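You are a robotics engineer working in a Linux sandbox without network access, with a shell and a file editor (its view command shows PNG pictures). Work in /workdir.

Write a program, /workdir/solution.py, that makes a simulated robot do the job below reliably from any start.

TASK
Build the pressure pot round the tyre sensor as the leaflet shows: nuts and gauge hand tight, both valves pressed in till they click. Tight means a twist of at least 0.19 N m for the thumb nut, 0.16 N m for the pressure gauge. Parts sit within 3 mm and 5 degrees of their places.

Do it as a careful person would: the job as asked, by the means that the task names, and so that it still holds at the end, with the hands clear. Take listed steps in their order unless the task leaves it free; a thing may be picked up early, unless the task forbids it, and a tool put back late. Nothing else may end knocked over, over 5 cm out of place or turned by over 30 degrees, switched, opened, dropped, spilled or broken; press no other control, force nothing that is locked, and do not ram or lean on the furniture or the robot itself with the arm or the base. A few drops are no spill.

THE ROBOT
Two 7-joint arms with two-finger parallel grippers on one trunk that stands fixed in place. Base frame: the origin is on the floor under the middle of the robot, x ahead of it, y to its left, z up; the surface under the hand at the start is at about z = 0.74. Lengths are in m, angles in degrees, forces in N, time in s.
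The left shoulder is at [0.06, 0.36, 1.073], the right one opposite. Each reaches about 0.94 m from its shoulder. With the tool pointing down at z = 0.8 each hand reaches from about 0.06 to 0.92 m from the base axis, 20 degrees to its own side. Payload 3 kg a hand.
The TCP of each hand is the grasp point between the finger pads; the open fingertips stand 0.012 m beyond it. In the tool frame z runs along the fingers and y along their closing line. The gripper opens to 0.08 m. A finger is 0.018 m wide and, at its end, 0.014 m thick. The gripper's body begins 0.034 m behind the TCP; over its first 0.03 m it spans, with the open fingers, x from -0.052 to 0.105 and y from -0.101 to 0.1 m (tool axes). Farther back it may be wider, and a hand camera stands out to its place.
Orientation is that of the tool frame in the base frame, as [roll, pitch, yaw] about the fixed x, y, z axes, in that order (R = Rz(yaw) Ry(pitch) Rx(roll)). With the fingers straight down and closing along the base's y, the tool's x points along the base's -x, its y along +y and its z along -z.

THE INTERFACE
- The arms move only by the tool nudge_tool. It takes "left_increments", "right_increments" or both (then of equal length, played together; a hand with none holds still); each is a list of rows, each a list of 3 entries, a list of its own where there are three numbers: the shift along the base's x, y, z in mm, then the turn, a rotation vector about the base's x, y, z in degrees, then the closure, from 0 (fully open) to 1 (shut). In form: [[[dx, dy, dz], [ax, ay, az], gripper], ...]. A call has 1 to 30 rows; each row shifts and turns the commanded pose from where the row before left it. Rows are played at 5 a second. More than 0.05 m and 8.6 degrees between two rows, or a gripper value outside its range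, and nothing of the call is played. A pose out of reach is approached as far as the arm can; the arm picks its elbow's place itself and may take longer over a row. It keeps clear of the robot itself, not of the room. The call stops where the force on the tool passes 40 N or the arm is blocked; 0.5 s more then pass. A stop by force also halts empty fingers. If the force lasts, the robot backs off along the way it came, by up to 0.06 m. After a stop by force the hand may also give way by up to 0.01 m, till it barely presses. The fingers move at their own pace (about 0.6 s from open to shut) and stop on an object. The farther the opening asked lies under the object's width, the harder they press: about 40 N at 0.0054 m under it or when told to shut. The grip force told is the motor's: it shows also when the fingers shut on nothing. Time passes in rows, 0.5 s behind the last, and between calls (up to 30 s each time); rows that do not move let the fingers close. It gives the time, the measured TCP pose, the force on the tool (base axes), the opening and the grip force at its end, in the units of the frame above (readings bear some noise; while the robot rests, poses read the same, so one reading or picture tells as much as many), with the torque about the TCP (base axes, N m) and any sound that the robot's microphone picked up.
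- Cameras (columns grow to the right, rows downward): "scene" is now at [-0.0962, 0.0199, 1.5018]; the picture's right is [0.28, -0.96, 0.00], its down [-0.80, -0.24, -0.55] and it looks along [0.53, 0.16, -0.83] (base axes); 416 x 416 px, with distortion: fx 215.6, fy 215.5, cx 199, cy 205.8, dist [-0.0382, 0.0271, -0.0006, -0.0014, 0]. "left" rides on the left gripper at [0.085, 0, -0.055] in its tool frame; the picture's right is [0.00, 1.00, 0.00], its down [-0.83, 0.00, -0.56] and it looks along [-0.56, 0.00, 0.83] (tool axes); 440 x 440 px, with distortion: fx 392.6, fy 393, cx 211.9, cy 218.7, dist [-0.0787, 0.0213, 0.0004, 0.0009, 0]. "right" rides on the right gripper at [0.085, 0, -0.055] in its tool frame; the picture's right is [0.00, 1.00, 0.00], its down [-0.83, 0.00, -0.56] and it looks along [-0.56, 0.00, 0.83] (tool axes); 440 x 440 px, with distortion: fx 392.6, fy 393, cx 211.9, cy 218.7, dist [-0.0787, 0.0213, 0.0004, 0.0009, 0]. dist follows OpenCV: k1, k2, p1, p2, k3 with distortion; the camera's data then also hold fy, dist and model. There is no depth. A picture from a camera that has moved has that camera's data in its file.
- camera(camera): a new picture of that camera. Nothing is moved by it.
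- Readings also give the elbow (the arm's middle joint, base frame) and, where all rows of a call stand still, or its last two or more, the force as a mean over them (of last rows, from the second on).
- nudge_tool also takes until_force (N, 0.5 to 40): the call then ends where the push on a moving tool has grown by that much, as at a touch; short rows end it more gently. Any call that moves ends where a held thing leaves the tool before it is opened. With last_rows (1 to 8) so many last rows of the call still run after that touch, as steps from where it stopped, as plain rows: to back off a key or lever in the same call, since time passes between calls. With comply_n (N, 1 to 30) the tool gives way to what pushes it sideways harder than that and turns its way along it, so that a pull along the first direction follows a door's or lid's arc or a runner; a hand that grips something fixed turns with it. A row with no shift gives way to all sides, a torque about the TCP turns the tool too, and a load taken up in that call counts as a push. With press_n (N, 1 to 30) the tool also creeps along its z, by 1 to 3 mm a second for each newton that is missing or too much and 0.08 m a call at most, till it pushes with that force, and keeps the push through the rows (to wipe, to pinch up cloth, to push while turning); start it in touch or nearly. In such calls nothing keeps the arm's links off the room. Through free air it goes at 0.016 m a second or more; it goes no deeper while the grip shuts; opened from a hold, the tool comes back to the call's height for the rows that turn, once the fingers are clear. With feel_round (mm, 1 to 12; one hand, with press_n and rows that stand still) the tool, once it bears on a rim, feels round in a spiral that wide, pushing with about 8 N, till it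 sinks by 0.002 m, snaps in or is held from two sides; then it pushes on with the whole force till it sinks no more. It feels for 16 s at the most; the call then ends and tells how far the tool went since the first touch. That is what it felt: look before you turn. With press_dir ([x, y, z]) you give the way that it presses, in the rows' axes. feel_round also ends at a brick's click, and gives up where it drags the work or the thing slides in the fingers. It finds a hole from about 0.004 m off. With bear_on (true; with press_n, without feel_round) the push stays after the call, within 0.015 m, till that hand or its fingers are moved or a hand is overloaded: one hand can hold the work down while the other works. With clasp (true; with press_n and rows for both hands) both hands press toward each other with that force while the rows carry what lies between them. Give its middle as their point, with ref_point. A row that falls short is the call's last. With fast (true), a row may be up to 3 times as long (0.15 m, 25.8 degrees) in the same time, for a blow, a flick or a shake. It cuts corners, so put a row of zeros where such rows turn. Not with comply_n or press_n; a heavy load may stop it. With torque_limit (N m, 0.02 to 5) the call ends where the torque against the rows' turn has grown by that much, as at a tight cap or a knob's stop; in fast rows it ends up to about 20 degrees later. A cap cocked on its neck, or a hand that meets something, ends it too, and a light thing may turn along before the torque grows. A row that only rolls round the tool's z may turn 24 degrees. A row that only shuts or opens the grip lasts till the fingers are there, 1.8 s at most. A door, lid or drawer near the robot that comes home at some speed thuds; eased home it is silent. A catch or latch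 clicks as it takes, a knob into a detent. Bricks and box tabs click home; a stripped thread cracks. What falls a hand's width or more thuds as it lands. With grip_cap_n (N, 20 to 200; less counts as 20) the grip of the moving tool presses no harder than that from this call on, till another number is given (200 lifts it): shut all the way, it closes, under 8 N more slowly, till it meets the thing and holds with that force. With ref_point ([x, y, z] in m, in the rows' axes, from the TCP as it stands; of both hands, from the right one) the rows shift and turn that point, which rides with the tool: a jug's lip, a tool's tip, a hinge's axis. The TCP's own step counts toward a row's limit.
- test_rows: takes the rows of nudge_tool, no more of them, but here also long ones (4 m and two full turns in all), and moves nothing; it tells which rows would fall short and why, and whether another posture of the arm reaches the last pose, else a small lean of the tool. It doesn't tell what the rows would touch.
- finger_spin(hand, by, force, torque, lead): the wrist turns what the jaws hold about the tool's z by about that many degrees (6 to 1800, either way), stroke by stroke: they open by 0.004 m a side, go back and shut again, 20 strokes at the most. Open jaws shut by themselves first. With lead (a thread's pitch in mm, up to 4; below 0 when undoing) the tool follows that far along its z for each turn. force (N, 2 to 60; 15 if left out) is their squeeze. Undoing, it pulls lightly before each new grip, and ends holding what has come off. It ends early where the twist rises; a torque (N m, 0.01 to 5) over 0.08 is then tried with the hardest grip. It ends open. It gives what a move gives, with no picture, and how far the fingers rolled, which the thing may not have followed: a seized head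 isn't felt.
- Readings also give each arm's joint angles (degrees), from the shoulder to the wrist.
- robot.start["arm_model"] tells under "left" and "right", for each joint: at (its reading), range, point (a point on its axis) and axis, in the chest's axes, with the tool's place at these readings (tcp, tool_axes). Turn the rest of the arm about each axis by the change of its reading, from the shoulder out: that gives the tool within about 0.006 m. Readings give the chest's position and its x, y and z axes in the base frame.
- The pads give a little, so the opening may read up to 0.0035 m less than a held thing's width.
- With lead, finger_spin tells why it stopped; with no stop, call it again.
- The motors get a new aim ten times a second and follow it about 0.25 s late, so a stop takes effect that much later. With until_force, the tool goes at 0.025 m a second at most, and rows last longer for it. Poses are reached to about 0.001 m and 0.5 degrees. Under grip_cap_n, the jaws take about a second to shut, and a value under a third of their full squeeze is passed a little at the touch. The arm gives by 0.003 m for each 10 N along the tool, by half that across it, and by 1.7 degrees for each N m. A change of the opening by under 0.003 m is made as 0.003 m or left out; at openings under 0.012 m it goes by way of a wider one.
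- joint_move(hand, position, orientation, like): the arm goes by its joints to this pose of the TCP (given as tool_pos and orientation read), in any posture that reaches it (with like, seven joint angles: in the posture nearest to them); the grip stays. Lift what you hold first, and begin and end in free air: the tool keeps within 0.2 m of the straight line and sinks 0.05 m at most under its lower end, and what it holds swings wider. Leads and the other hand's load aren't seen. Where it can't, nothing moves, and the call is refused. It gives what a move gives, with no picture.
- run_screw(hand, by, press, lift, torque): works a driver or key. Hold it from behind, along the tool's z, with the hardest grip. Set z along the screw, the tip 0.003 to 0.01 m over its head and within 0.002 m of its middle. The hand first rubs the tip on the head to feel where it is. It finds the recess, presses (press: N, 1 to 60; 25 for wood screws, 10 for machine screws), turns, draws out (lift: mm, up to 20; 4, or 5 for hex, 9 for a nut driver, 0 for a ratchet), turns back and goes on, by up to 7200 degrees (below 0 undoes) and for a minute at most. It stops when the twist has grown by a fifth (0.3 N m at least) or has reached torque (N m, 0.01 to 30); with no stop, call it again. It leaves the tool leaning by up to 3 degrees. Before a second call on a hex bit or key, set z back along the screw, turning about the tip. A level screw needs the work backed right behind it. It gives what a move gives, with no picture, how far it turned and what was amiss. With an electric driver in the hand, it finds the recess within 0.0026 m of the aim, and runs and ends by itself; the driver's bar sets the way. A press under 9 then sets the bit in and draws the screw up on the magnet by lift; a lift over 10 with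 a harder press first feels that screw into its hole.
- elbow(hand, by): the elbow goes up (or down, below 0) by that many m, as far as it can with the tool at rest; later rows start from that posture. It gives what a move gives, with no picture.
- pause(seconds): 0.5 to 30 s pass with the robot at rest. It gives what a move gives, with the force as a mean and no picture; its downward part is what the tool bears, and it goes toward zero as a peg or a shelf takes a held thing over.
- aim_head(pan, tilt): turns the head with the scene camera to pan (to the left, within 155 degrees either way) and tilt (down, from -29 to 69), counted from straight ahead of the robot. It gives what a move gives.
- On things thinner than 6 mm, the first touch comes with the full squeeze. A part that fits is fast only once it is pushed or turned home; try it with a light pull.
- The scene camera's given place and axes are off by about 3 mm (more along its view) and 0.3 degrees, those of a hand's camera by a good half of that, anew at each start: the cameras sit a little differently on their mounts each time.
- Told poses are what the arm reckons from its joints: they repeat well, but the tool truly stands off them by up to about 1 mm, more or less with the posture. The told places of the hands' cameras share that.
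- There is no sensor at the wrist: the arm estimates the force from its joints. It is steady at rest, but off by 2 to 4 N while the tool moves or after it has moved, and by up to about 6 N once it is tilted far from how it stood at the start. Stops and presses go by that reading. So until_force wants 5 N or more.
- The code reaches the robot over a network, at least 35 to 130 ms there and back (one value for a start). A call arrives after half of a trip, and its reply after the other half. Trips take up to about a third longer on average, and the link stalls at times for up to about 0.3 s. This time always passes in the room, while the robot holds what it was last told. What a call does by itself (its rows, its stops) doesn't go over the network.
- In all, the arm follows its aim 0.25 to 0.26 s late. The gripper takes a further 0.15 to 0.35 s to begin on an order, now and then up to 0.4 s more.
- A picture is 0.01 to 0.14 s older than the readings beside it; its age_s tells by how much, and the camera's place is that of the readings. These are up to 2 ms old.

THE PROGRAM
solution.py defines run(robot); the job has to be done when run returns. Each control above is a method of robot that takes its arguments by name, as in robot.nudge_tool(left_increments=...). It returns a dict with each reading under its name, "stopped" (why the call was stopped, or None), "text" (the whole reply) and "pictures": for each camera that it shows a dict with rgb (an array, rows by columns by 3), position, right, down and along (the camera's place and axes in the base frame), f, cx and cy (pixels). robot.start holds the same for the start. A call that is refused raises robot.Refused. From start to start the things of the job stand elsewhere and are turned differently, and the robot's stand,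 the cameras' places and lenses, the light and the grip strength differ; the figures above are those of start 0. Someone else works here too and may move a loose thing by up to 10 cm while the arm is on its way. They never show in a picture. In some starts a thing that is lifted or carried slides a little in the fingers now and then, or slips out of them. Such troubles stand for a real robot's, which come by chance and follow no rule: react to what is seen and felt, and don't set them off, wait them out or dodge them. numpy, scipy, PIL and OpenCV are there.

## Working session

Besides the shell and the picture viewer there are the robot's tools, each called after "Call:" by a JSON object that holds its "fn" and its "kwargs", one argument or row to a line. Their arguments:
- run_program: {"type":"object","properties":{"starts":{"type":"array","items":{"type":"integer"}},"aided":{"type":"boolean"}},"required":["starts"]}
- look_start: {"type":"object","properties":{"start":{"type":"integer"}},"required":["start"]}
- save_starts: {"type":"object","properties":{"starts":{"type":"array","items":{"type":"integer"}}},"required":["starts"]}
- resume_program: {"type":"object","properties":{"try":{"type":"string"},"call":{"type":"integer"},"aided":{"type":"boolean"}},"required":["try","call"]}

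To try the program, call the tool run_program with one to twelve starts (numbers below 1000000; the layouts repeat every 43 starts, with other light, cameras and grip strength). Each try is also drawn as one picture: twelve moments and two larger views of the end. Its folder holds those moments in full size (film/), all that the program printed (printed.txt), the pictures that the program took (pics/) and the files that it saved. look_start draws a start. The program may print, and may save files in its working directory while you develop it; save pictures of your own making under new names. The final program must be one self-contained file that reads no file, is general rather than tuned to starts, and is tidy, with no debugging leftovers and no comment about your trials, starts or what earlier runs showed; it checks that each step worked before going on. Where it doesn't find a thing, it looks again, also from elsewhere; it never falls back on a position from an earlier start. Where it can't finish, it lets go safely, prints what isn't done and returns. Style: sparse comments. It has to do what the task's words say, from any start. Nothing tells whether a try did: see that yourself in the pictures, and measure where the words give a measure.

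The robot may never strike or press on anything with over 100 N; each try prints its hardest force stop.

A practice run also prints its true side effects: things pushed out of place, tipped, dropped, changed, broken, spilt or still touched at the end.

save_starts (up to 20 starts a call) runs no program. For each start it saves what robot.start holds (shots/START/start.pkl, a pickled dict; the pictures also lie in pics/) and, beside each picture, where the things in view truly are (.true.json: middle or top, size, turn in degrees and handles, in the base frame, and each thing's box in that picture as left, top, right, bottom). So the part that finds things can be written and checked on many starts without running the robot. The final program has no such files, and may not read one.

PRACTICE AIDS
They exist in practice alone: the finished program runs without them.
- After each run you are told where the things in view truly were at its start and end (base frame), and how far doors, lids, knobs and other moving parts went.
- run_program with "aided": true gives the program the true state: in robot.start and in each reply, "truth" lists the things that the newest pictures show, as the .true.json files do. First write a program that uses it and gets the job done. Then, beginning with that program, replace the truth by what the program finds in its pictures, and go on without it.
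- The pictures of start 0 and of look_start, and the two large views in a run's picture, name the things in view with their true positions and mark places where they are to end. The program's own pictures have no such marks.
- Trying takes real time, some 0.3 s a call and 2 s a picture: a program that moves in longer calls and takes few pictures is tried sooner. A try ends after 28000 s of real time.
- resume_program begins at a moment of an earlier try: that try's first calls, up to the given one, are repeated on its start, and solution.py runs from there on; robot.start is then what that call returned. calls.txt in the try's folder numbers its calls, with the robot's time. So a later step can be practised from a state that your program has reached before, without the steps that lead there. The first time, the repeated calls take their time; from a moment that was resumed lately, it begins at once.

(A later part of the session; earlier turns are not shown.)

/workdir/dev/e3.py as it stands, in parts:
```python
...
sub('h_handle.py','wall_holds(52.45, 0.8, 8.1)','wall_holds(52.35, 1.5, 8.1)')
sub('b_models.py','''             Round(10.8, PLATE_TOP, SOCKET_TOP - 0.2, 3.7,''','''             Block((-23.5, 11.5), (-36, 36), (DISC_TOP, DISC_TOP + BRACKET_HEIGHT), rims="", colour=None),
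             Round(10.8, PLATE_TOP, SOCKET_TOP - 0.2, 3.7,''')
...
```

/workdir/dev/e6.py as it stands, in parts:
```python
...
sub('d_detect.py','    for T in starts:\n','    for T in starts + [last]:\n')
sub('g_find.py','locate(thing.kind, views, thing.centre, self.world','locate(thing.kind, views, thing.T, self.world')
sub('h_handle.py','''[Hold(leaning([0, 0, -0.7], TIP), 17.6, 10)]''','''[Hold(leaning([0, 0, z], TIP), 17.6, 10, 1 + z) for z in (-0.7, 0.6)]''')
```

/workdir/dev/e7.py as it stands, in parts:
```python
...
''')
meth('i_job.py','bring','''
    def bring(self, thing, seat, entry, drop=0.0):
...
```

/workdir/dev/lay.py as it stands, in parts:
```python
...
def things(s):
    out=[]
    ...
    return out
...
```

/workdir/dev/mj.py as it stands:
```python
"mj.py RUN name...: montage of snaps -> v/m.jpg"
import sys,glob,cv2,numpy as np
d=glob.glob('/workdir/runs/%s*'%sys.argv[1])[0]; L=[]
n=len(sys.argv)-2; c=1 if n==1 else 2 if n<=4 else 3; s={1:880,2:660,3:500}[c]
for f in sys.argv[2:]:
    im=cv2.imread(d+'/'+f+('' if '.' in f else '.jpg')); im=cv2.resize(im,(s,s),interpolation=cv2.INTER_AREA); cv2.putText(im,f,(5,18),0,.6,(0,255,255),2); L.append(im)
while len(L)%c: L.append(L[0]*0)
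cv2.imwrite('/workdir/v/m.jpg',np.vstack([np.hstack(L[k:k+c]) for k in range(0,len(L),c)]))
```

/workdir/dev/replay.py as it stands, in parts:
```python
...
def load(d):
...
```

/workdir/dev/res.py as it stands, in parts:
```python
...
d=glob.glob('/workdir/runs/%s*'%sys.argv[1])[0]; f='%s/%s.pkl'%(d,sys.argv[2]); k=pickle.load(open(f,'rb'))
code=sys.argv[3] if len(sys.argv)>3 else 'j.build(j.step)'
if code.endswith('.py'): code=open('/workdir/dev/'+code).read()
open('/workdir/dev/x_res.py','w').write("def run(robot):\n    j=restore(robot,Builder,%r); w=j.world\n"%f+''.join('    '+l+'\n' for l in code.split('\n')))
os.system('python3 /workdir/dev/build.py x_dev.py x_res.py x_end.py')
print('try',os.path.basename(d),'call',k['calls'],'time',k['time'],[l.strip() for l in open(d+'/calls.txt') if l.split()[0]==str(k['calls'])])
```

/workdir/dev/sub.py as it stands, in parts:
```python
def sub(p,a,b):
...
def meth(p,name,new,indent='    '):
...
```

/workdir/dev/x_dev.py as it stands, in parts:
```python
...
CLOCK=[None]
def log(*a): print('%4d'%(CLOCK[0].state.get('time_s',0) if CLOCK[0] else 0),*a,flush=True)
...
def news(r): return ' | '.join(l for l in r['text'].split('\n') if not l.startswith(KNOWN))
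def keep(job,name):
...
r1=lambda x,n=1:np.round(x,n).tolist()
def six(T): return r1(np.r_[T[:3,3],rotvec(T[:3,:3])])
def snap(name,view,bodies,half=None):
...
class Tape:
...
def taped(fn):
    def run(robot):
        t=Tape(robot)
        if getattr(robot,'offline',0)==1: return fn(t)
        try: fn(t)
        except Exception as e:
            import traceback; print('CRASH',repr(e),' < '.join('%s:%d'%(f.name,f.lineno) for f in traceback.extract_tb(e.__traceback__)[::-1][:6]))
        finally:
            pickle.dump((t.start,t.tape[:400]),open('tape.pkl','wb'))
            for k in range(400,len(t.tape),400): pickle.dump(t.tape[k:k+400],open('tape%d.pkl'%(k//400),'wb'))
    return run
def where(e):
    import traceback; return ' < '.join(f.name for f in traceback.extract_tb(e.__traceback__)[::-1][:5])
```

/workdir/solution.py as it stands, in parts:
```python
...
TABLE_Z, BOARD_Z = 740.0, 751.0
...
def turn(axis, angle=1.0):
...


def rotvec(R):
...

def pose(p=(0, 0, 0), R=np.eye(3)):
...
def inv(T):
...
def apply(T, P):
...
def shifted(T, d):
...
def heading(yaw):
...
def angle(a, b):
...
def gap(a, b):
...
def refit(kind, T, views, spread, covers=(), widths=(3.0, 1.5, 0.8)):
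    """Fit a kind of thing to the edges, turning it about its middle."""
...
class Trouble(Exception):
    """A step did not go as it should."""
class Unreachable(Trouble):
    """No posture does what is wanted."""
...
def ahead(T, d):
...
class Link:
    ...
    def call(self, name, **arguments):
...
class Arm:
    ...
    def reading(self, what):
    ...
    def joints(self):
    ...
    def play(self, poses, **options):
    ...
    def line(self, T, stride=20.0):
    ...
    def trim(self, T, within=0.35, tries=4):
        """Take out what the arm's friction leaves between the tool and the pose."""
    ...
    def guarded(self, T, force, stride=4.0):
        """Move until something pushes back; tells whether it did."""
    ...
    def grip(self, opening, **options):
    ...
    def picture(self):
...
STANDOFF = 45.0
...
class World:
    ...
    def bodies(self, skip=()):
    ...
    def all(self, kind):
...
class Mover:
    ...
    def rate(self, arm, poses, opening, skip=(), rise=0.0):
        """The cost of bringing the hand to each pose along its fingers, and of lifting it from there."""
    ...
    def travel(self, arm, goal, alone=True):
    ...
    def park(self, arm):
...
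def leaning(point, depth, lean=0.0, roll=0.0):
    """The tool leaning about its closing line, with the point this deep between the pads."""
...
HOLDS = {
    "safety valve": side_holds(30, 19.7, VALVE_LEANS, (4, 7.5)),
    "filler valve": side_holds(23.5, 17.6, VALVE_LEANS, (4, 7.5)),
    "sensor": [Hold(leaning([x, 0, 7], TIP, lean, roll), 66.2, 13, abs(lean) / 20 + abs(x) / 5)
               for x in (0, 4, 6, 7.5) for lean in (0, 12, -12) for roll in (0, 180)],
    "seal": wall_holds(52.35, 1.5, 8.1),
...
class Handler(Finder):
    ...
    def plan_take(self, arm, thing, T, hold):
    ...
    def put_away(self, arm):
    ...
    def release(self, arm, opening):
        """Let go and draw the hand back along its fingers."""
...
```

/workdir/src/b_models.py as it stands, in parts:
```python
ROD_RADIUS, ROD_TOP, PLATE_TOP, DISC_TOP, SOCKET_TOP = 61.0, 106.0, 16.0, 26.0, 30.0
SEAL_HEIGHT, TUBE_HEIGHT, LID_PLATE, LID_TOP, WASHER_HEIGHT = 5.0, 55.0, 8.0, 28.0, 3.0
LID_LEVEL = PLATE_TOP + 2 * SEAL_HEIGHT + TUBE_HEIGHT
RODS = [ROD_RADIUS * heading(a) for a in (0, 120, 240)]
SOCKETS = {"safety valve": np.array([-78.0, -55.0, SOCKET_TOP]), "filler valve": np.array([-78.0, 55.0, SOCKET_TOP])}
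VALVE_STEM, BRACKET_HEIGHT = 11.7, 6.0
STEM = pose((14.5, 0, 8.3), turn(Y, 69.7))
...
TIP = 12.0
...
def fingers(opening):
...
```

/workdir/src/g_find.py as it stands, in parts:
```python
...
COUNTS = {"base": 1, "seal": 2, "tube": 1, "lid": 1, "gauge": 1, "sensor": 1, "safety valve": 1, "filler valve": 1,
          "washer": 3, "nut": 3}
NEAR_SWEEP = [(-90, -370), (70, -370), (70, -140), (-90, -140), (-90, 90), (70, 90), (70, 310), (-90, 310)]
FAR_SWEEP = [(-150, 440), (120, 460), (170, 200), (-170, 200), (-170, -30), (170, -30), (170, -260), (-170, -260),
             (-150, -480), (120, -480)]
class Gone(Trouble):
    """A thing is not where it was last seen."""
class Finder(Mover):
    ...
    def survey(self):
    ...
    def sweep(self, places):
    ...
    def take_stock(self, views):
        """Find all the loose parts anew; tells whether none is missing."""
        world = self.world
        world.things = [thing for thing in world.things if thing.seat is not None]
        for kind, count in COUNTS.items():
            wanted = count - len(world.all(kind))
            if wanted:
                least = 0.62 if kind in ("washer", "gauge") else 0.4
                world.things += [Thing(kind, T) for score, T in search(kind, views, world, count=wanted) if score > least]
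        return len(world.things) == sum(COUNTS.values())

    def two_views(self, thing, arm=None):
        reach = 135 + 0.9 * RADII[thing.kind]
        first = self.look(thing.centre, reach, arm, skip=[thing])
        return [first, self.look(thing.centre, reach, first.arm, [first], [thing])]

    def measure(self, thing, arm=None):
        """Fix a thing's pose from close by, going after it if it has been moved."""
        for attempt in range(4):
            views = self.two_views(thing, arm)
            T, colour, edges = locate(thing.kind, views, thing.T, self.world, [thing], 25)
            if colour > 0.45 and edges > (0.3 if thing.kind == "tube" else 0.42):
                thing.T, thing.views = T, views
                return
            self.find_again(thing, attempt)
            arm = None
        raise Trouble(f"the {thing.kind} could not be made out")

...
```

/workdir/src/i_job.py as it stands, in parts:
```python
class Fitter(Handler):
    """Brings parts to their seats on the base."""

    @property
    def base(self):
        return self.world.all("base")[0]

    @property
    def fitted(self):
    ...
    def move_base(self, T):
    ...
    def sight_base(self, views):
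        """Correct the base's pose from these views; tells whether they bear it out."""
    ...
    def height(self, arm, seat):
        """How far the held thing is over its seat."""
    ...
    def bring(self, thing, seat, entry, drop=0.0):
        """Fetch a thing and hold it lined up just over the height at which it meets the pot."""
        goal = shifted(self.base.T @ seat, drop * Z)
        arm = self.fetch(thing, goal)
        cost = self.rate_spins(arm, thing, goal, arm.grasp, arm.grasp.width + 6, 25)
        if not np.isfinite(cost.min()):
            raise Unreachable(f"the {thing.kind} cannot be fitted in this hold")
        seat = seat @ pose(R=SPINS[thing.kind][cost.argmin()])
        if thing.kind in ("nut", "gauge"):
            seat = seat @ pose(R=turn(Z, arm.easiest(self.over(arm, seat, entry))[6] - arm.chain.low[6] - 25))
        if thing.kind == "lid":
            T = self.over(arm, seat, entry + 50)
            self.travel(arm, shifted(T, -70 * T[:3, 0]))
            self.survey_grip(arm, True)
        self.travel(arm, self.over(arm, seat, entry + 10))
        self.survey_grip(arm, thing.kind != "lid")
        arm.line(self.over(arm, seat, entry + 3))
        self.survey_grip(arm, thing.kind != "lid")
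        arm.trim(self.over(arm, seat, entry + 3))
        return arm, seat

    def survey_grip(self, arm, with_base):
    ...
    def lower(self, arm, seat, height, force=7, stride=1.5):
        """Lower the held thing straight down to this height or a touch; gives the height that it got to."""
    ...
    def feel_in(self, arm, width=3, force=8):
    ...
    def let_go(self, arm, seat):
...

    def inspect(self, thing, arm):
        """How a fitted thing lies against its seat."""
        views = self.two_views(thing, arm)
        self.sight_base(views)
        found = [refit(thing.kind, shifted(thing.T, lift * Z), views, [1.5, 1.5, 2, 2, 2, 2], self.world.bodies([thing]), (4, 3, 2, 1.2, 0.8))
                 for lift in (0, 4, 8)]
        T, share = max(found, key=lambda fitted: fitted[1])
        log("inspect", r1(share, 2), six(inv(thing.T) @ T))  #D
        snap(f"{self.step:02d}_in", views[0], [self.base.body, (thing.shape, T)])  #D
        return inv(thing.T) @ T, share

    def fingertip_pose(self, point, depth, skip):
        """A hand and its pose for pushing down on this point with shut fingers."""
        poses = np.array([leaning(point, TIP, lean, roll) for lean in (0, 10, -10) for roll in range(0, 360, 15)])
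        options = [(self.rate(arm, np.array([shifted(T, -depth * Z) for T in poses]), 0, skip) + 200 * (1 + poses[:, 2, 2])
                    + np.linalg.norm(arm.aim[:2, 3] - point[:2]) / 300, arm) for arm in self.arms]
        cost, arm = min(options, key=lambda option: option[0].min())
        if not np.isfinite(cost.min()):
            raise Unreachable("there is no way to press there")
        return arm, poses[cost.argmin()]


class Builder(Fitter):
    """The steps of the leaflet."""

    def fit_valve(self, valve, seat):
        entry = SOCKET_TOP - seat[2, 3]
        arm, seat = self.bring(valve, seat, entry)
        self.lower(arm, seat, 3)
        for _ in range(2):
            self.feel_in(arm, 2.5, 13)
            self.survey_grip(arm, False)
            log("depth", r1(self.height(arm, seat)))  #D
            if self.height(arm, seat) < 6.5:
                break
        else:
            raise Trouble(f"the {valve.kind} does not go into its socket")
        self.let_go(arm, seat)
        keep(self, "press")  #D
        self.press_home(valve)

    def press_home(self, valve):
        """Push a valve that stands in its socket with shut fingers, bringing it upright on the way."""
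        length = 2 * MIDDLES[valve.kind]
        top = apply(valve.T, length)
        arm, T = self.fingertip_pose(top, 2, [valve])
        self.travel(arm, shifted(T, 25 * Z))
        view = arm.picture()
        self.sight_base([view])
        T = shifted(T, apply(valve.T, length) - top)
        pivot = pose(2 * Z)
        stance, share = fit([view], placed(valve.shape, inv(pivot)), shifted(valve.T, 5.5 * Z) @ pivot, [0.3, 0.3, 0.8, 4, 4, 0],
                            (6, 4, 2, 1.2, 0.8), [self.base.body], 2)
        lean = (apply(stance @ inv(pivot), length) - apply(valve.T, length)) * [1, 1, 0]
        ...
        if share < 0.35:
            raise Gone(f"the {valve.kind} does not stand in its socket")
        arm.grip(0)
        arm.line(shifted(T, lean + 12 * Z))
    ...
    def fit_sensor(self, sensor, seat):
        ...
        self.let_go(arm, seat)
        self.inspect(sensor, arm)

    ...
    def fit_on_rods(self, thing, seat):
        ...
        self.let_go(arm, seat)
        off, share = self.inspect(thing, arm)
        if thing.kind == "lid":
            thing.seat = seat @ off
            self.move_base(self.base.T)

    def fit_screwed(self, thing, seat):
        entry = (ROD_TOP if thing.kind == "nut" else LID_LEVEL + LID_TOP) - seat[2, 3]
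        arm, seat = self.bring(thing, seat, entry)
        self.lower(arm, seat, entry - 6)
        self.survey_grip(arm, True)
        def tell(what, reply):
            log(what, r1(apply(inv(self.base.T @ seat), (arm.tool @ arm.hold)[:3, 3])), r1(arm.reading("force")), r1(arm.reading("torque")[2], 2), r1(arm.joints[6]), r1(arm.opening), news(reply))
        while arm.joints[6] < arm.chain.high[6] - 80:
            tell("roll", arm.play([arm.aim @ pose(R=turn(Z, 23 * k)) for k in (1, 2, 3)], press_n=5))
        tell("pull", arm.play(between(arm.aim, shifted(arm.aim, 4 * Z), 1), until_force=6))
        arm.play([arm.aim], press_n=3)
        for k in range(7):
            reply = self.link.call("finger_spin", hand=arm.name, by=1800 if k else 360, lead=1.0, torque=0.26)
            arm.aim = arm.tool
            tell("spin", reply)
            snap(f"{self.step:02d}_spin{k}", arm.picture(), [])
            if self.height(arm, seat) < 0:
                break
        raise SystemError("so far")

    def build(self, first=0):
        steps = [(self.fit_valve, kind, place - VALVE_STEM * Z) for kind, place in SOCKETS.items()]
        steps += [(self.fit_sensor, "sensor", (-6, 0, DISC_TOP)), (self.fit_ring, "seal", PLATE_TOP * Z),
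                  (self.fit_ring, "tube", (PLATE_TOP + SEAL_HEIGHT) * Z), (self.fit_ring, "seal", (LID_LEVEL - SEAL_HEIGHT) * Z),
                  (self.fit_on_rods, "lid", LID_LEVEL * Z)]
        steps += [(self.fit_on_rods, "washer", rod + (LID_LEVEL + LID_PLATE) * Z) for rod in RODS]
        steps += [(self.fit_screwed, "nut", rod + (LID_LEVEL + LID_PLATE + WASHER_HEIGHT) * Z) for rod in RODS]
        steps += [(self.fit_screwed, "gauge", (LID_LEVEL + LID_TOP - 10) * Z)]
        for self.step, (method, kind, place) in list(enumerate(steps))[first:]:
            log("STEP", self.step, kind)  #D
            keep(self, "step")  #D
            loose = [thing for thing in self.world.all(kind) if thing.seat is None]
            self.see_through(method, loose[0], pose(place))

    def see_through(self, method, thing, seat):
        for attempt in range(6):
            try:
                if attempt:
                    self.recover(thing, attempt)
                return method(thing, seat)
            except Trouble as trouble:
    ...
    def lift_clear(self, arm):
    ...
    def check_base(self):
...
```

Call:
{"fn": "resume_program", "kwargs": {
  "try": "027_start1",
  "call": 170
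}}

```text
start 1: the program ran to its end; ended at 917 s after 286 calls; force stops 0; side effects: none; picture: runs/031_start1/film.png
truly, at the start (base frame, m): pot base middle [0.637, 0.066, 0.804], turned -91.0 degrees; sealed tyre sensor middle [0.563, 0.219, 0.764], turned 65.0 degrees; rubber seal middle [0.735, 0.395, 0.761], turned -91.0 degrees; pot tube middle [0.718, 0.233, 0.778], turned 6.0 degrees; rubber seal middle [0.585, 0.397, 0.761], turned -91.0 degrees; pot lid middle [0.733, -0.125, 0.773], turned -91.0 degrees; thick washer middle [0.61, -0.084, 0.76], turned -91.0 degrees; thick washer middle [0.61, -0.139, 0.76], turned -91.0 degrees; thick washer middle [0.609, -0.194, 0.76], turned -91.0 degrees; thumb nut middle [0.498, -0.248, 0.758], turned 89.0 degrees; thumb nut middle [0.517, -0.007, 0.758], turned 40.0 degrees; thumb nut middle [0.652, -0.307, 0.758], turned 127.0 degrees; pressure gauge middle [0.739, -0.265, 0.776], turned -91.0 degrees; filler valve middle [0.497, -0.315, 0.76], turned 36.0 degrees; safety valve middle [0.57, -0.209, 0.76], turned 27.0 degrees; beige parts board middle [0.647, 0.066, 0.753], turned -91.0 degrees
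truly, at the end (base frame, m): pot base middle [0.638, 0.066, 0.804], turned -91.0 degrees; sealed tyre sensor middle [0.563, 0.219, 0.764], turned 65.0 degrees; rubber seal middle [0.647, 0.066, 0.83], turned -49.0 degrees; pot tube middle [0.647, 0.066, 0.8], turned -20.0 degrees; rubber seal middle [0.647, 0.066, 0.769], turned -128.0 degrees; pot lid middle [0.644, 0.074, 0.846], turned 29.0 degrees; thick washer middle [0.617, 0.119, 0.842], turned -98.0 degrees; thick washer middle [0.709, 0.066, 0.841], turned -79.0 degrees; thick washer middle [0.617, 0.014, 0.842], turned -114.0 degrees; thumb nut middle [0.498, -0.248, 0.758], turned 89.0 degrees; thumb nut middle [0.708, 0.065, 0.85], turned -42.0 degrees; thumb nut middle [0.652, -0.307, 0.758], turned 127.0 degrees; pressure gauge middle [0.739, -0.265, 0.776], turned -91.0 degrees; filler valve middle [0.569, 0.122, 0.798], turned 143.0 degrees; safety valve middle [0.569, 0.012, 0.788], turned -98.0 degrees; beige parts board middle [0.647, 0.066, 0.753], turned -91.0 degrees
1, 0.5, 0.4, 2.2, -1.4, 0.0]
 620 STEP 9 washer
 638 fetched right 2.8 open 15.6 [0.0, 0.0, 12.6, 0.0, 180.0, 0.0]
 640 grip 0.65 [-0.9, 0.8, -0.7, 4.6, 1.0, -0.0] 15.6
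 640 base 0.6 [-0.3, -0.2, 0.2, 0.0, 0.1, -0.2]
 642 grip 0.69 [-0.2, 0.1, 0.2, 0.4, -0.0, -0.0] 15.6
 642 base 0.57 [0.4, -0.1, -0.2, -0.0, 0.0, 0.1]
 647 lower False [0.6, -0.0, 11.9] [-3.3, 0.4, 0.4]
 649 lower False [0.7, 0.1, 2.8] [-4.1, -0.4, 4.5]
 659 base 0.57 [-0.1, -0.0, 0.2, -0.2, 0.2, 0.1]
 659 inspect 0.64 [-0.4, 0.2, -0.1, 1.3, -0.1, 0.0]
 659 STEP 10 nut
 684 fetched right 1.7 open 24.8 [0.0, 0.0, 17.0, 0.0, 180.0, 0.0]
 688 grip 0.51 [-0.3, 0.1, -0.4, 0.6, -0.7, 0.0] 24.8
 688 base 0.57 [0.0, 0.5, -0.2, 0.1, 0.0, 0.2]
 689 grip 0.52 [0.0, 0.0, -0.0, 0.3, -0.1, 0.0] 24.8
 689 base 0.58 [-0.0, 0.0, 0.1, 0.0, 0.0, 0.0]
 695 lower True [-0.3, 0.6, 14.1] [-1.3, -1.3, 0.6]
 695 grip 0.49 [0.0, -0.0, -0.0, 0.1, 0.1, 0.0] 24.8
 695 base 0.57 [0.2, 0.2, 0.0, 0.0, 0.0, -0.1]
 697 roll [0.7, -0.0, 9.2] [-4.1, -5.3, 0.6] -0.03 -109.4 24.8 
 698 roll [0.7, -0.3, 6.6] [-8.9, -5.9, 3.4] 0.02 -44.1 24.1 
 700 roll [0.5, 0.7, 6.3] [-5.0, -4.7, 3.7] 0.0 20.3 23.4 
 701 roll [1.4, 1.2, 5.9] [-7.3, -6.3, 4.5] 0.14 85.4 23.4 
 702 pull [1.4, 1.1, 6.0] [-4.6, -2.7, 0.5] 0.19 85.5 23.4 stopped in row 2 (right hand): the force on the tool changed by as much as was asked; the commanded pose now lies on the row's line, as far along as the tool got
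 732 spin [1.3, 1.4, 4.8] [-2.3, -1.0, 0.0] 0.03 86.2 37.6 fingers rolled: 360.0 | strokes: 3
 796 spin [1.7, 0.4, 2.3] [-1.5, -1.8, 2.1] 0.13 106.0 37.6 fingers rolled: 920.0 | strokes: 6
 865 spin [0.8, 0.2, 0.3] [-1.1, -1.4, 0.2] 0.02 -42.8 37.6 fingers rolled: 724.0 | strokes: 7 | stopped: the twist at the wrist rose to the torque asked for
 878 spin [0.9, 0.3, 0.5] [-0.8, -0.9, 0.5] 0.05 -39.6 37.6 fingers rolled: 1.0 | strokes: 2 | stopped: the twist at the wrist rose to the torque asked for
 891 spin [0.5, 0.0, 0.5] [-1.8, -1.1, 0.0] 0.02 -36.2 37.6 fingers rolled: 2.0 | strokes: 2 | stopped: the twist at the wrist rose to the torque asked for
 903 spin [0.3, -0.1, 0.5] [-0.7, -0.5, 0.1] 0.06 -33.8 37.6 fingers rolled: 1.0 | strokes: 2 | stopped: the twist at the wrist rose to the torque asked for
 916 spin [0.4, -0.4, 0.6] [-1.5, -1.5, -0.1] 0.07 -31.3 37.6 fingers rolled: 1.0 | strokes: 2 | stopped: the twist at the wrist rose to the torque asked for
CRASH SystemError('so far') fit_screwed:1737 < see_through:1758 < build:1751 < run:1849 < run:1836
```

```bash
cd /workdir; grep -vE ' (grip|base) ' runs/031_start1/printed.txt | head -44 | cut -c1-170; python3 dev/mj.py 031 10_689 10_695 10_spin0 10_spin1 10_spin2 09_in
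```

```text
 326 STEP 3 seal
 346 fetched left 4.2 open 5.8 [0.0, 52.4, 13.5, 0.0, 180.0, 0.0]
 358 lower False [-0.4, -0.1, 14.7] [-0.9, 0.6, 0.4]
 364 lower True [0.6, 0.1, 9.7] [-0.9, -0.1, 1.2]
 375 inspect 0.77 [0.3, -0.2, 0.3, -0.1, -0.4, -0.0]
 375 STEP 4 tube
 398 fetched left 2.0 open 4.6 [0.0, 51.4, 54.0, 0.0, 180.0, 0.0]
 411 lower False [-0.0, -0.2, 10.5] [0.4, 0.2, 0.2]
 417 lower True [0.1, 0.1, 1.1] [-0.4, 1.8, 1.2]
 428 inspect 0.6 [-0.8, -1.0, 0.5, -0.1, 0.2, 0.0]
 428 STEP 5 seal
 448 fetched left 0.5 open 6.1 [0.0, 52.4, 13.5, 0.0, 180.0, 0.0]
 459 lower False [0.5, 0.9, 4.9] [-0.2, -0.2, 1.2]
 464 lower False [0.7, 0.6, 0.7] [-2.7, -0.1, 6.2]
 475 inspect 0.76 [-0.7, -1.0, 0.3, -0.2, -0.2, 0.0]
 475 STEP 6 lid
 501 fetched right 1.2 open 30.3 [0.0, 0.0, 24.0, 23.5, -178.5, -0.0]
 513 lower False [0.1, 0.6, 20.2] [-1.0, -1.7, -1.9]
 516 lower False [-0.2, 0.0, 1.7] [-1.9, -2.5, 4.2]
 525 inspect 0.69 [-0.0, 0.3, 0.2, 0.1, 0.2, 0.1]
 525 STEP 7 washer
 534 elbow 28.4 [2.0, 33.0, 20.0, 113.0, -14.0, 42.0, -150.0] [14.0, 31.0, 8.0, 114.0, -3.0, 40.0, -156.0] [-0.9, 0.3, 1.5, -0.2, -0.4, -0.1]
the washer has been moved
 556 fetched right 2.8 open 15.8 [0.0, 0.0, 12.6, 0.0, 180.0, 0.0]
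 567 lower False [1.0, -0.1, 13.8] [-1.2, 1.7, 3.1]
 569 lower False [1.2, 0.1, 0.2] [-1.1, 1.7, 2.1]
 581 inspect 0.68 [-0.0, -0.5, -0.2, 0.8, 0.4, 0.0]
 581 STEP 8 washer
 598 fetched right 2.8 open 15.8 [0.0, 0.0, 11.3, 0.0, 180.0, 0.0]
 608 lower False [0.2, 0.4, 11.9] [-0.7, -2.4, 0.0]
 609 lower False [0.4, 0.1, 3.6] [-0.8, -1.9, 3.7]
 620 inspect 0.62 [-1.1, 0.5, 0.4, 2.2, -1.4, 0.0]
 620 STEP 9 washer
 638 fetched right 2.8 open 15.6 [0.0, 0.0, 12.6, 0.0, 180.0, 0.0]
 647 lower False [0.6, -0.0, 11.9] [-3.3, 0.4, 0.4]
 649 lower False [0.7, 0.1, 2.8] [-4.1, -0.4, 4.5]
 659 inspect 0.64 [-0.4, 0.2, -0.1, 1.3, -0.1, 0.0]
 659 STEP 10 nut
 684 fetched right 1.7 open 24.8 [0.0, 0.0, 17.0, 0.0, 180.0, 0.0]
 695 lower True [-0.3, 0.6, 14.1] [-1.3, -1.3, 0.6]
 697 roll [0.7, -0.0, 9.2] [-4.1, -5.3, 0.6] -0.03 -109.4 24.8 
 698 roll [0.7, -0.3, 6.6] [-8.9, -5.9, 3.4] 0.02 -44.1 24.1 
 700 roll [0.5, 0.7, 6.3] [-5.0, -4.7, 3.7] 0.0 20.3 23.4 
 701 roll [1.4, 1.2, 5.9] [-7.3, -6.3, 4.5] 0.14 85.4 23.4 
```

View /workdir/v/m.jpg

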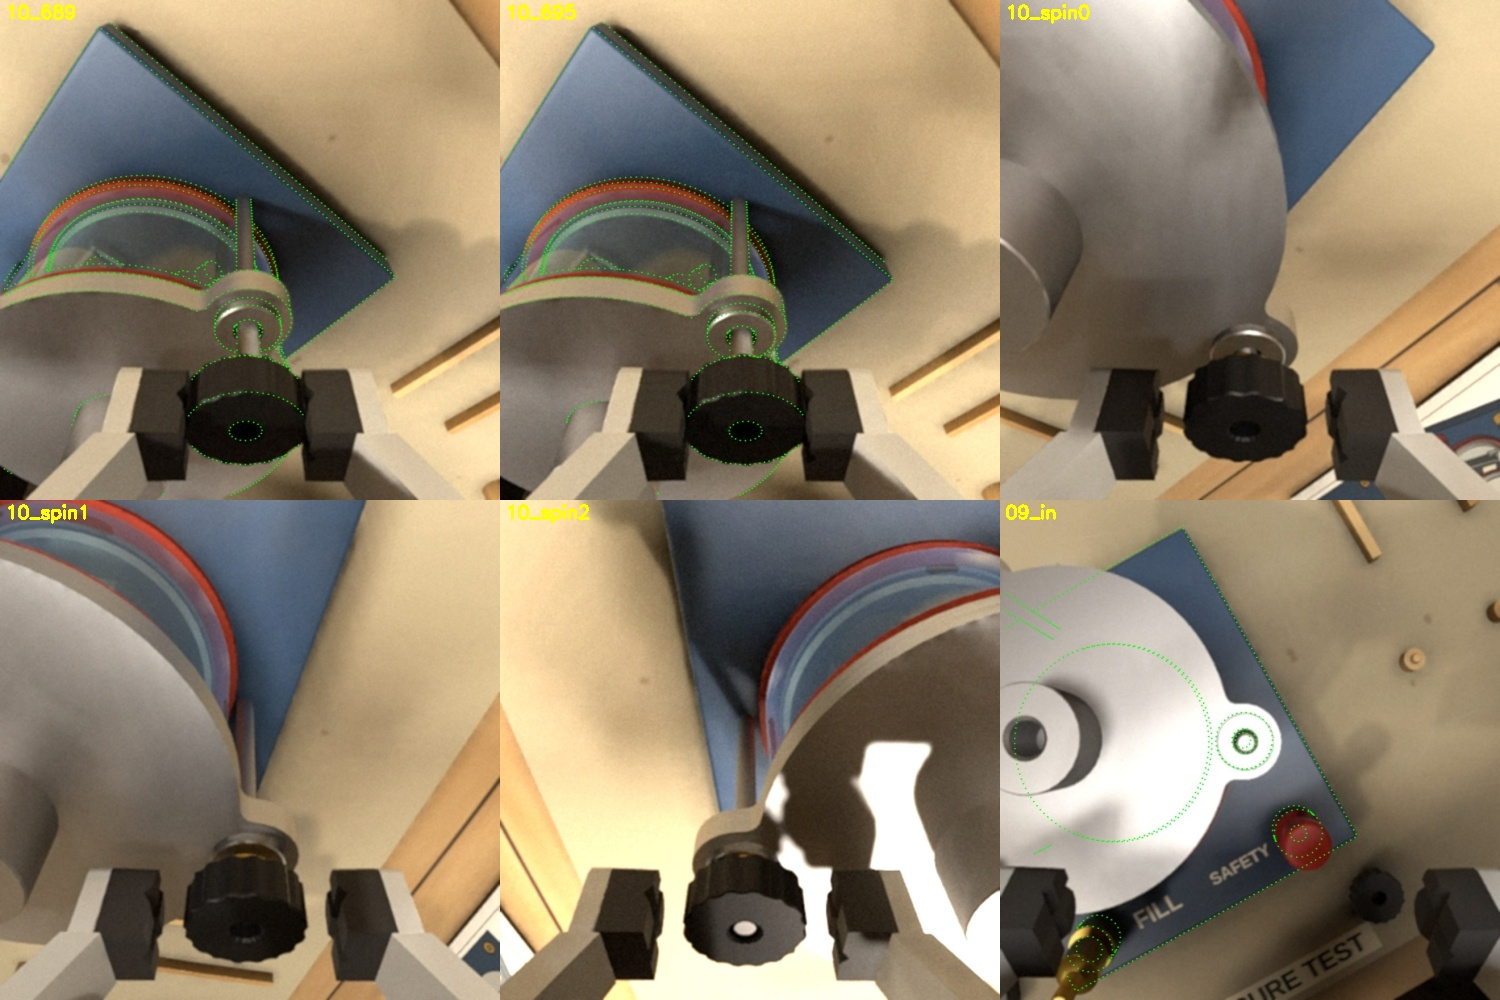

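```bash
cd /workdir; for d in runs/013_* runs/027* runs/028* runs/031*; do echo $d $(stat -c %y $d/solution.py | cut -c12-19) first $(ls -tr $d/pics | head -1 | xargs -I{} stat -c %y $d/pics/{} | cut -c12-19) end $(stat -c %y $d/film.png | cut -c12-19) $(tail -1 $d/calls.txt); done; ls -l --time-style=full-iso runs/031_start1/k*step.pkl | awk '{print $7,$9}' | cut -c1-8,19-; nproc; uptime
```

```text
runs/013_start48 18:22:06 first 00:00:00 end 00:00:00 66 80.8 s camera
runs/013_start50 18:22:04 first 00:00:00 end 00:00:00 66 80.0 s camera
runs/013_start53 18:22:07 first 00:00:00 end 00:00:00 67 88.4 s camera
runs/013_start54 18:22:38 first 00:00:00 end 00:00:00 66 75.9 s camera
runs/013_start56 18:22:03 first 00:00:00 end 00:00:00 66 92.7 s camera
runs/013_start59 18:23:15 first 00:00:00 end 00:00:00 66 89.5 s camera
runs/013_start61 18:23:12 first 00:00:00 end 00:00:00 62 84.2 s camera
runs/013_start65 18:23:12 first 00:00:00 end 00:00:00 66 82.0 s camera
runs/013_start76 18:22:42 first 00:00:00 end 00:00:00 58 83.2 s camera
runs/013_start80 18:22:37 first 00:00:00 end 00:00:00 68 101.8 s camera
runs/013_start83 18:22:42 first 00:00:00 end 00:00:00 63 91.8 s camera
runs/013_start84 18:23:17 first 00:00:00 end 00:00:00 66 84.1 s camera
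runs/027_start1 19:49:52 first 00:00:00 end 00:00:00 300 530.9 s nudge_tool
runs/028_start1 20:04:59 first 00:00:00 end 00:00:00 329 551.6 s camera
runs/031_start1 20:23:49 first 00:00:00 end 00:00:00 456 916.7 s camera
20:23:50 runs/031_start1/k03_step.pkl
20:24:47 runs/031_start1/k04_step.pkl
20:25:54 runs/031_start1/k05_step.pkl
20:26:54 runs/031_start1/k06_step.pkl
20:28:02 runs/031_start1/k07_step.pkl
20:29:06 runs/031_start1/k08_step.pkl
20:29:58 runs/031_start1/k09_step.pkl
20:30:49 runs/031_start1/k10_step.pkl
2
 20:38:44 up  3:04,  0 users,  load average: 0.01, 0.03, 0.06
```

```bash
cd /workdir/dev; python3 - <<'E'
from replay import *
d,s,t=load('031')
r=[r for n,k,r in t if n=='finger_spin']
print({k:v for k,v in r[2].items() if not k.startswith(('left','right','chest','text','head'))})
E
cat > e8.py <<'E'
from sub import *
sub('g_find.py','''"""Find all the loose parts anew; tells whether none is missing."""
        world = self.world
        world.things = [thing for thing in world.things if thing.seat is not None]
''','''"""Look for the parts that have not been found yet; tells whether none is missing."""
        world = self.world
''')
sub('g_find.py','''    def two_views(''','''    def loose(self, kind):
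        for _ in range(3):
            for thing in self.world.all(kind):
                if thing.seat is None:
                    return thing
            self.take_stock(self.sweep(NEAR_SWEEP + FAR_SWEEP))
        raise Trouble(f"no {kind} was found")

    def two_views(''')
sub('g_find.py','''edges > (0.3 if thing.kind == "tube" else 0.42)''','''edges > LEAST_EDGES[thing.kind]''')
sub('g_find.py','''NEAR_SWEEP = ''','''LEAST_EDGES = dict.fromkeys(COUNTS, 0.42) | {"tube": 0.3}
NEAR_SWEEP = ''')
s=open('/workdir/src/i_job.py').read()
s=s[:s.index('    def inspect(')]+'''    def inspect(self, thing, arm):
        """Look how a fitted thing lies; gives its pose against its seat."""
        views = self.two_views(thing, arm)
        self.sight_base(views)
        due, covers = self.base.T @ thing.seat, self.world.bodies([thing])
        found = [refit(thing.kind, shifted(due, lift * Z), views, [1.5, 1.5, 2, 2, 2, 2], covers, (4, 3, 2, 1.2, 0.8)) for lift in (0, 4, 8)]
        thing.T, share = max(found, key=lambda fitted: fitted[1])
        log("inspect", r1(share, 2), six(inv(due) @ thing.T))  #D
        snap(f"{self.step:02d}_in", views[0], [thing.body, *covers])  #D
        if share < LEAST_EDGES[thing.kind]:
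            seat, thing.seat = thing.seat, None
            self.measure(thing)
            thing.seat = seat
        return inv(due) @ thing.T

    def check_seat(self, thing, arm):
        """Make sure that a thing sits in its place; one that only stands proud is pressed down."""
        off = self.inspect(thing, arm)
        if thing.kind in ("seal", "tube", "lid") and np.linalg.norm(off[:2, 3]) < 4 and 1.8 < off[2, 3] < 16:
            self.tamp(thing)
            off = self.inspect(thing, None)
        turned = np.linalg.norm(rotvec(off[:3, :3])) if thing.kind == "sensor" else angle(off[:3, 2], Z)
        if np.linalg.norm(off[:2, 3]) > 2.8 or abs(off[2, 3]) > 2.2 or turned > (12 if thing.kind == "washer" else 4):
            thing.seat = None
            raise Trouble(f"the {thing.kind} does not sit in its place")
        thing.seat = thing.seat @ off

    def tamp(self, thing):
        """Press on a round thing where it stands highest."""
        top, radius = (LID_PLATE, 45) if thing.kind == "lid" else (SEAL_HEIGHT if thing.kind == "seal" else TUBE_HEIGHT, 52)
        points = apply(thing.T, [radius * heading(a) + top * Z for a in range(0, 360, 15)])
        level = max(apply(self.base.T @ thing.seat, top * Z)[2] - 1, BOARD_Z + DISC_TOP + 1)
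        arm, T = self.fingertip_pose(points[np.argsort(-points[:, 2])[:7]], 0, self.fitted[2:])
        self.travel(arm, shifted(T, 25 * Z))
        arm.grip(0)
        arm.line(shifted(T, 5 * Z))
        arm.guarded(shifted(T, (level + TIP - T[2, 3]) * Z), 9, 1.5)
        arm.line(shifted(T, 30 * Z), 8)
        arm.grip(80)

    def fingertip_pose(self, points, depth, skip):
        """A hand and its pose for pushing down on one of these points with shut fingers."""
        poses = np.array([leaning(point, TIP, lean, roll) for point in points for lean in (0, 10, -10) for roll in range(0, 360, 15)])
        options = [(self.rate(arm, np.array([shifted(T, -depth * Z) for T in poses]), 0, skip) + 200 * (1 + poses[:, 2, 2])
                    + np.linalg.norm(arm.aim[:2, 3] - points[0][:2]) / 300, arm) for arm in self.arms]
        cost, arm = min(options, key=lambda option: option[0].min())
        if not np.isfinite(cost.min()):
            raise Unreachable("there is no way to press there")
        return arm, poses[cost.argmin()]


'''+s[s.index('class Builder'):]
open('/workdir/src/i_job.py','w').write(s)
sub('i_job.py','self.fingertip_pose(top, 2','self.fingertip_pose([top], 2')
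meth('i_job.py','fit_valve','''
    def fit_valve(self, valve, seat):
        if valve.seat is None:
            self.stand_valve(valve, seat)
        self.press_home(valve)

    def stand_valve(self, valve, seat):
        arm, seat = self.bring(valve, seat, SOCKET_TOP - seat[2, 3])
        self.lower(arm, seat, 3)
        for _ in range(2):
            self.feel_in(arm, 2.5, 13)
            self.survey_grip(arm, False)
            log("depth", r1(self.height(arm, seat)))  #D
            if self.height(arm, seat) < 7:
                return self.let_go(arm, seat)
        raise Trouble(f"the {valve.kind} does not go into its socket")
''')
sub('i_job.py','''            raise Gone(f"the {valve.kind} does not stand''','''            valve.seat = None
            raise Gone(f"the {valve.kind} does not stand''')
sub('i_job.py','self.inspect(sensor, arm)','self.check_seat(sensor, arm)')
sub('i_job.py','''        self.survey_grip(arm, True)
        self.let_go(arm, seat)
        self.inspect(ring, arm)''','''        self.let_go(arm, seat)
        self.check_seat(ring, arm)''')
sub('i_job.py','''        off, share = self.inspect(thing, arm)
        if thing.kind == "lid":
            thing.seat = seat @ off
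            self.move_base(self.base.T)
''','''        self.check_seat(thing, arm)
''')
meth('i_job.py','fit_screwed','''
    def fit_screwed(self, thing, seat):
        if thing.seat is None:
            self.run_down(self.start_thread(thing, seat), thing, seat)
        if thing.kind == "gauge":
            self.tighten(thing, seat)
        elif all(nut.seat is not None for nut in self.world.all("nut")) and len(self.world.all("nut")) == COUNTS["nut"]:
            for nut in self.world.all("nut"):
                self.tighten(nut, pose(nut.seat[:3, 3] * [1, 1, 0] + seat[2, 3] * Z))

    def start_thread(self, thing, seat):
        """Set a nut or the gauge on its thread and give it its first turn."""
        entry = (ROD_TOP if thing.kind == "nut" else LID_LEVEL + LID_TOP) - seat[2, 3]
        arm, seat = self.bring(thing, seat, entry)
        if self.lower(arm, seat, 4) > entry - 0.5:
            self.feel_in(arm, 2.5, 5)
        while arm.joints[6] < arm.chain.high[6] - 80:
            if arm.play([arm.aim @ pose(R=turn(Z, 23 * k)) for k in (1, 2, 3)], press_n=5)["stopped"]:
                break
            log("roll", r1(apply(inv(self.base.T @ seat), (arm.tool @ arm.hold)[:3, 3])), r1(arm.reading("force")), r1(arm.opening))  #D
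        before = self.height(arm, seat)
        caught = arm.guarded(shifted(arm.aim, 6 * Z), 6, 1.5)
        log("pull", caught, r1(before), r1(self.height(arm, seat)), r1(arm.reading("force")))  #D
        if before > entry - 2.5 or not caught or self.height(arm, seat) > before + 2.5:
            raise Trouble(f"the {thing.kind} does not take to its thread")
        arm.play([arm.aim], press_n=2)
        thing.seat, arm.held = shifted(seat, self.height(arm, seat) * Z), None
        thing.T = self.base.T @ thing.seat
        self.world.things.append(thing)
        return arm

    def run_down(self, arm, thing, seat):
        """Turn the thing between the fingers until it is tight; gives how far the last call turned it."""
        for _ in range(10):
            level = arm.tool[2, 3]
            reply = self.link.call("finger_spin", hand=arm.name, by=1800, lead=1.0, torque=TIGHT[thing.kind])
            arm.aim, arm.closure = arm.tool, 1 - arm.opening / 80
            thing.seat = shifted(thing.seat, (arm.tool[2, 3] - level) * Z)
            thing.T = self.base.T @ thing.seat
            log("spin", r1((thing.seat - seat)[2, 3]), r1(apply(inv(thing.T), arm.tool[:3, 3])), r1(arm.reading("force")), news(reply))  #D
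            if reply["stopped"] or thing.seat[2, 3] < seat[2, 3] - 4:
                break
        self.release(arm, min(arm.opening + 4, 80))
        if "torque" not in (reply["stopped"] or ""):
            raise Trouble(f"the {thing.kind} does not come tight: {reply['stopped']}")
        return reply["fingers rolled"]

    def tighten(self, thing, seat):
        """See that a thing is down on its seat and try it again with the full twist."""
        for _ in range(3):
            off = self.inspect(thing, None)
            rise = thing.seat[2, 3] + off[2, 3] - seat[2, 3]
            if np.linalg.norm(off[:2, 3]) > 3 or angle(off[:3, 2], Z) > 8:
                thing.seat = None
                raise Trouble(f"the {thing.kind} is not on its thread")
            thing.seat = shifted(seat, rise * Z)
            thing.T = self.base.T @ thing.seat
            plan = min((self.plan_take(arm, thing, thing.T, HOLDS[thing.kind][0]) for arm in self.arms),
                       key=lambda plan: plan.cost + gap(plan.arm.aim[:3, 3], thing.centre) / 300)
            if not np.isfinite(plan.cost):
                raise Unreachable(f"there is no way to turn the {thing.kind}")
            arm, tool = plan.arm, pose(R=plan.spin) @ plan.hold.tool
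            self.travel(arm, ahead(thing.T @ tool, -STANDOFF / 2))
            self.sight_base([arm.picture()])
            arm.grip(plan.hold.gape)
            if arm.guarded(thing.T @ tool, 9):
                raise Trouble(f"the fingers met something on the way to the {thing.kind}")
            arm.trim(thing.T @ tool, 0.5, 2)
            if self.run_down(arm, thing, seat) < 45 and abs(rise) < 2.5:
                return
        raise Trouble(f"the {thing.kind} does not come down on its seat")
''')
meth('i_job.py','build','''
    def steps(self):
        top = LID_LEVEL + LID_PLATE
        return [*[(self.fit_valve, kind, place - VALVE_STEM * Z) for kind, place in SOCKETS.items()],
                (self.fit_sensor, "sensor", (-6, 0, DISC_TOP)),
                (self.fit_ring, "seal", PLATE_TOP * Z),
                (self.fit_ring, "tube", (PLATE_TOP + SEAL_HEIGHT) * Z),
                (self.fit_ring, "seal", (LID_LEVEL - SEAL_HEIGHT) * Z),
                (self.fit_on_rods, "lid", LID_LEVEL * Z),
                *[(self.fit_on_rods, "washer", rod + top * Z) for rod in RODS],
                *[(self.fit_screwed, "nut", rod + (top + WASHER_HEIGHT) * Z) for rod in RODS],
                (self.fit_screwed, "gauge", (LID_LEVEL + LID_TOP - GAUGE_STEM) * Z)]

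    def build(self):
        for method, kind, place in self.steps()[self.step:]:
            log("STEP", self.step, kind)  #D
            keep(self, "step")  #D
            self.see_through(method, self.loose(kind), pose(place))
            self.step += 1

    def withdraw(self):
        """Put down whatever is held and take the hands away."""
        for arm in self.arms:
            with contextlib.suppress(Trouble):
                arm.aim = arm.tool
                self.lift_clear(arm)
                if arm.held:
                    self.put_away(arm)
        for arm in self.arms:
            with contextlib.suppress(Trouble):
                self.park(arm)
''')
sub('i_job.py','''    """The steps of the leaflet."""
''','''    """The steps of the leaflet."""

    step = 0
''')
sub('i_job.py','class Fitter(Handler):','''TIGHT = {"nut": 0.28, "gauge": 0.25}


class Fitter(Handler):''')
sub('b_models.py','VALVE_STEM, BRACKET_HEIGHT = 11.7, 6.0','VALVE_STEM, GAUGE_STEM, BRACKET_HEIGHT = 11.7, 10.0, 6.0')
open('/workdir/src/j_run.py','w').write('''def run(robot):
    job = Builder(robot)
    begin(job)  #D
    try:
        job.survey()
        job.measure(job.loose("base"))
        job.build()
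        epilogue(job)  #D
    except Trouble as trouble:
        print(f"Stopped: {trouble}.")
    finally:
        job.withdraw()
        left = [kind for _, kind, _ in job.steps()[job.step:]]
        print("Not done: " + ", ".join(left) + "." if left else "The pot is built.")
''')
open('x_dev.py','a').write('''def begin(j): j.model=j.link.state['arm_model']; CLOCK[0]=j.link
def epilogue(j): pass
''')
E
python3 e8.py; cat > x_strip.py <<'E'
def epilogue(j):
    for thing in (j.world.all('gauge')[0],j.world.all('nut')[0]):
        plan=min((j.plan_take(arm,thing,thing.T,HOLDS[thing.kind][0]) for arm in j.arms),key=lambda p:p.cost); arm,tool=plan.arm,pose(R=plan.spin)@plan.hold.tool
        j.travel(arm,ahead(thing.T@tool,-22)); j.sight_base([arm.picture()]); arm.grip(plan.hold.gape); arm.guarded(thing.T@tool,9); arm.trim(thing.T@tool,.5,2)
        for t in (.2,.3,.38,.46,.55,.7):
            r=j.link.call('finger_spin',hand=arm.name,by=120,lead=1.0,torque=t); log('try',thing.kind,t,news(r))
            if r.get('heard') or not r['stopped']: break
        arm.aim=arm.tool; j.release(arm,80); j.check_base()
E
sed -i "s/j.build(j.step)/j.build()/" res.py; python3 build.py x_dev.py x_strip.py x_end.py; cd ..; python3 -m pyflakes solution.py 2>&1 | head
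```

```text
{'stopped': 'the twist at the wrist rose to the torque asked for', 'time_s': 865.1, 'fingers rolled': 724.0, 'strokes': 7, 'pictures': {}}
python3.13: No module named pyflakes
```

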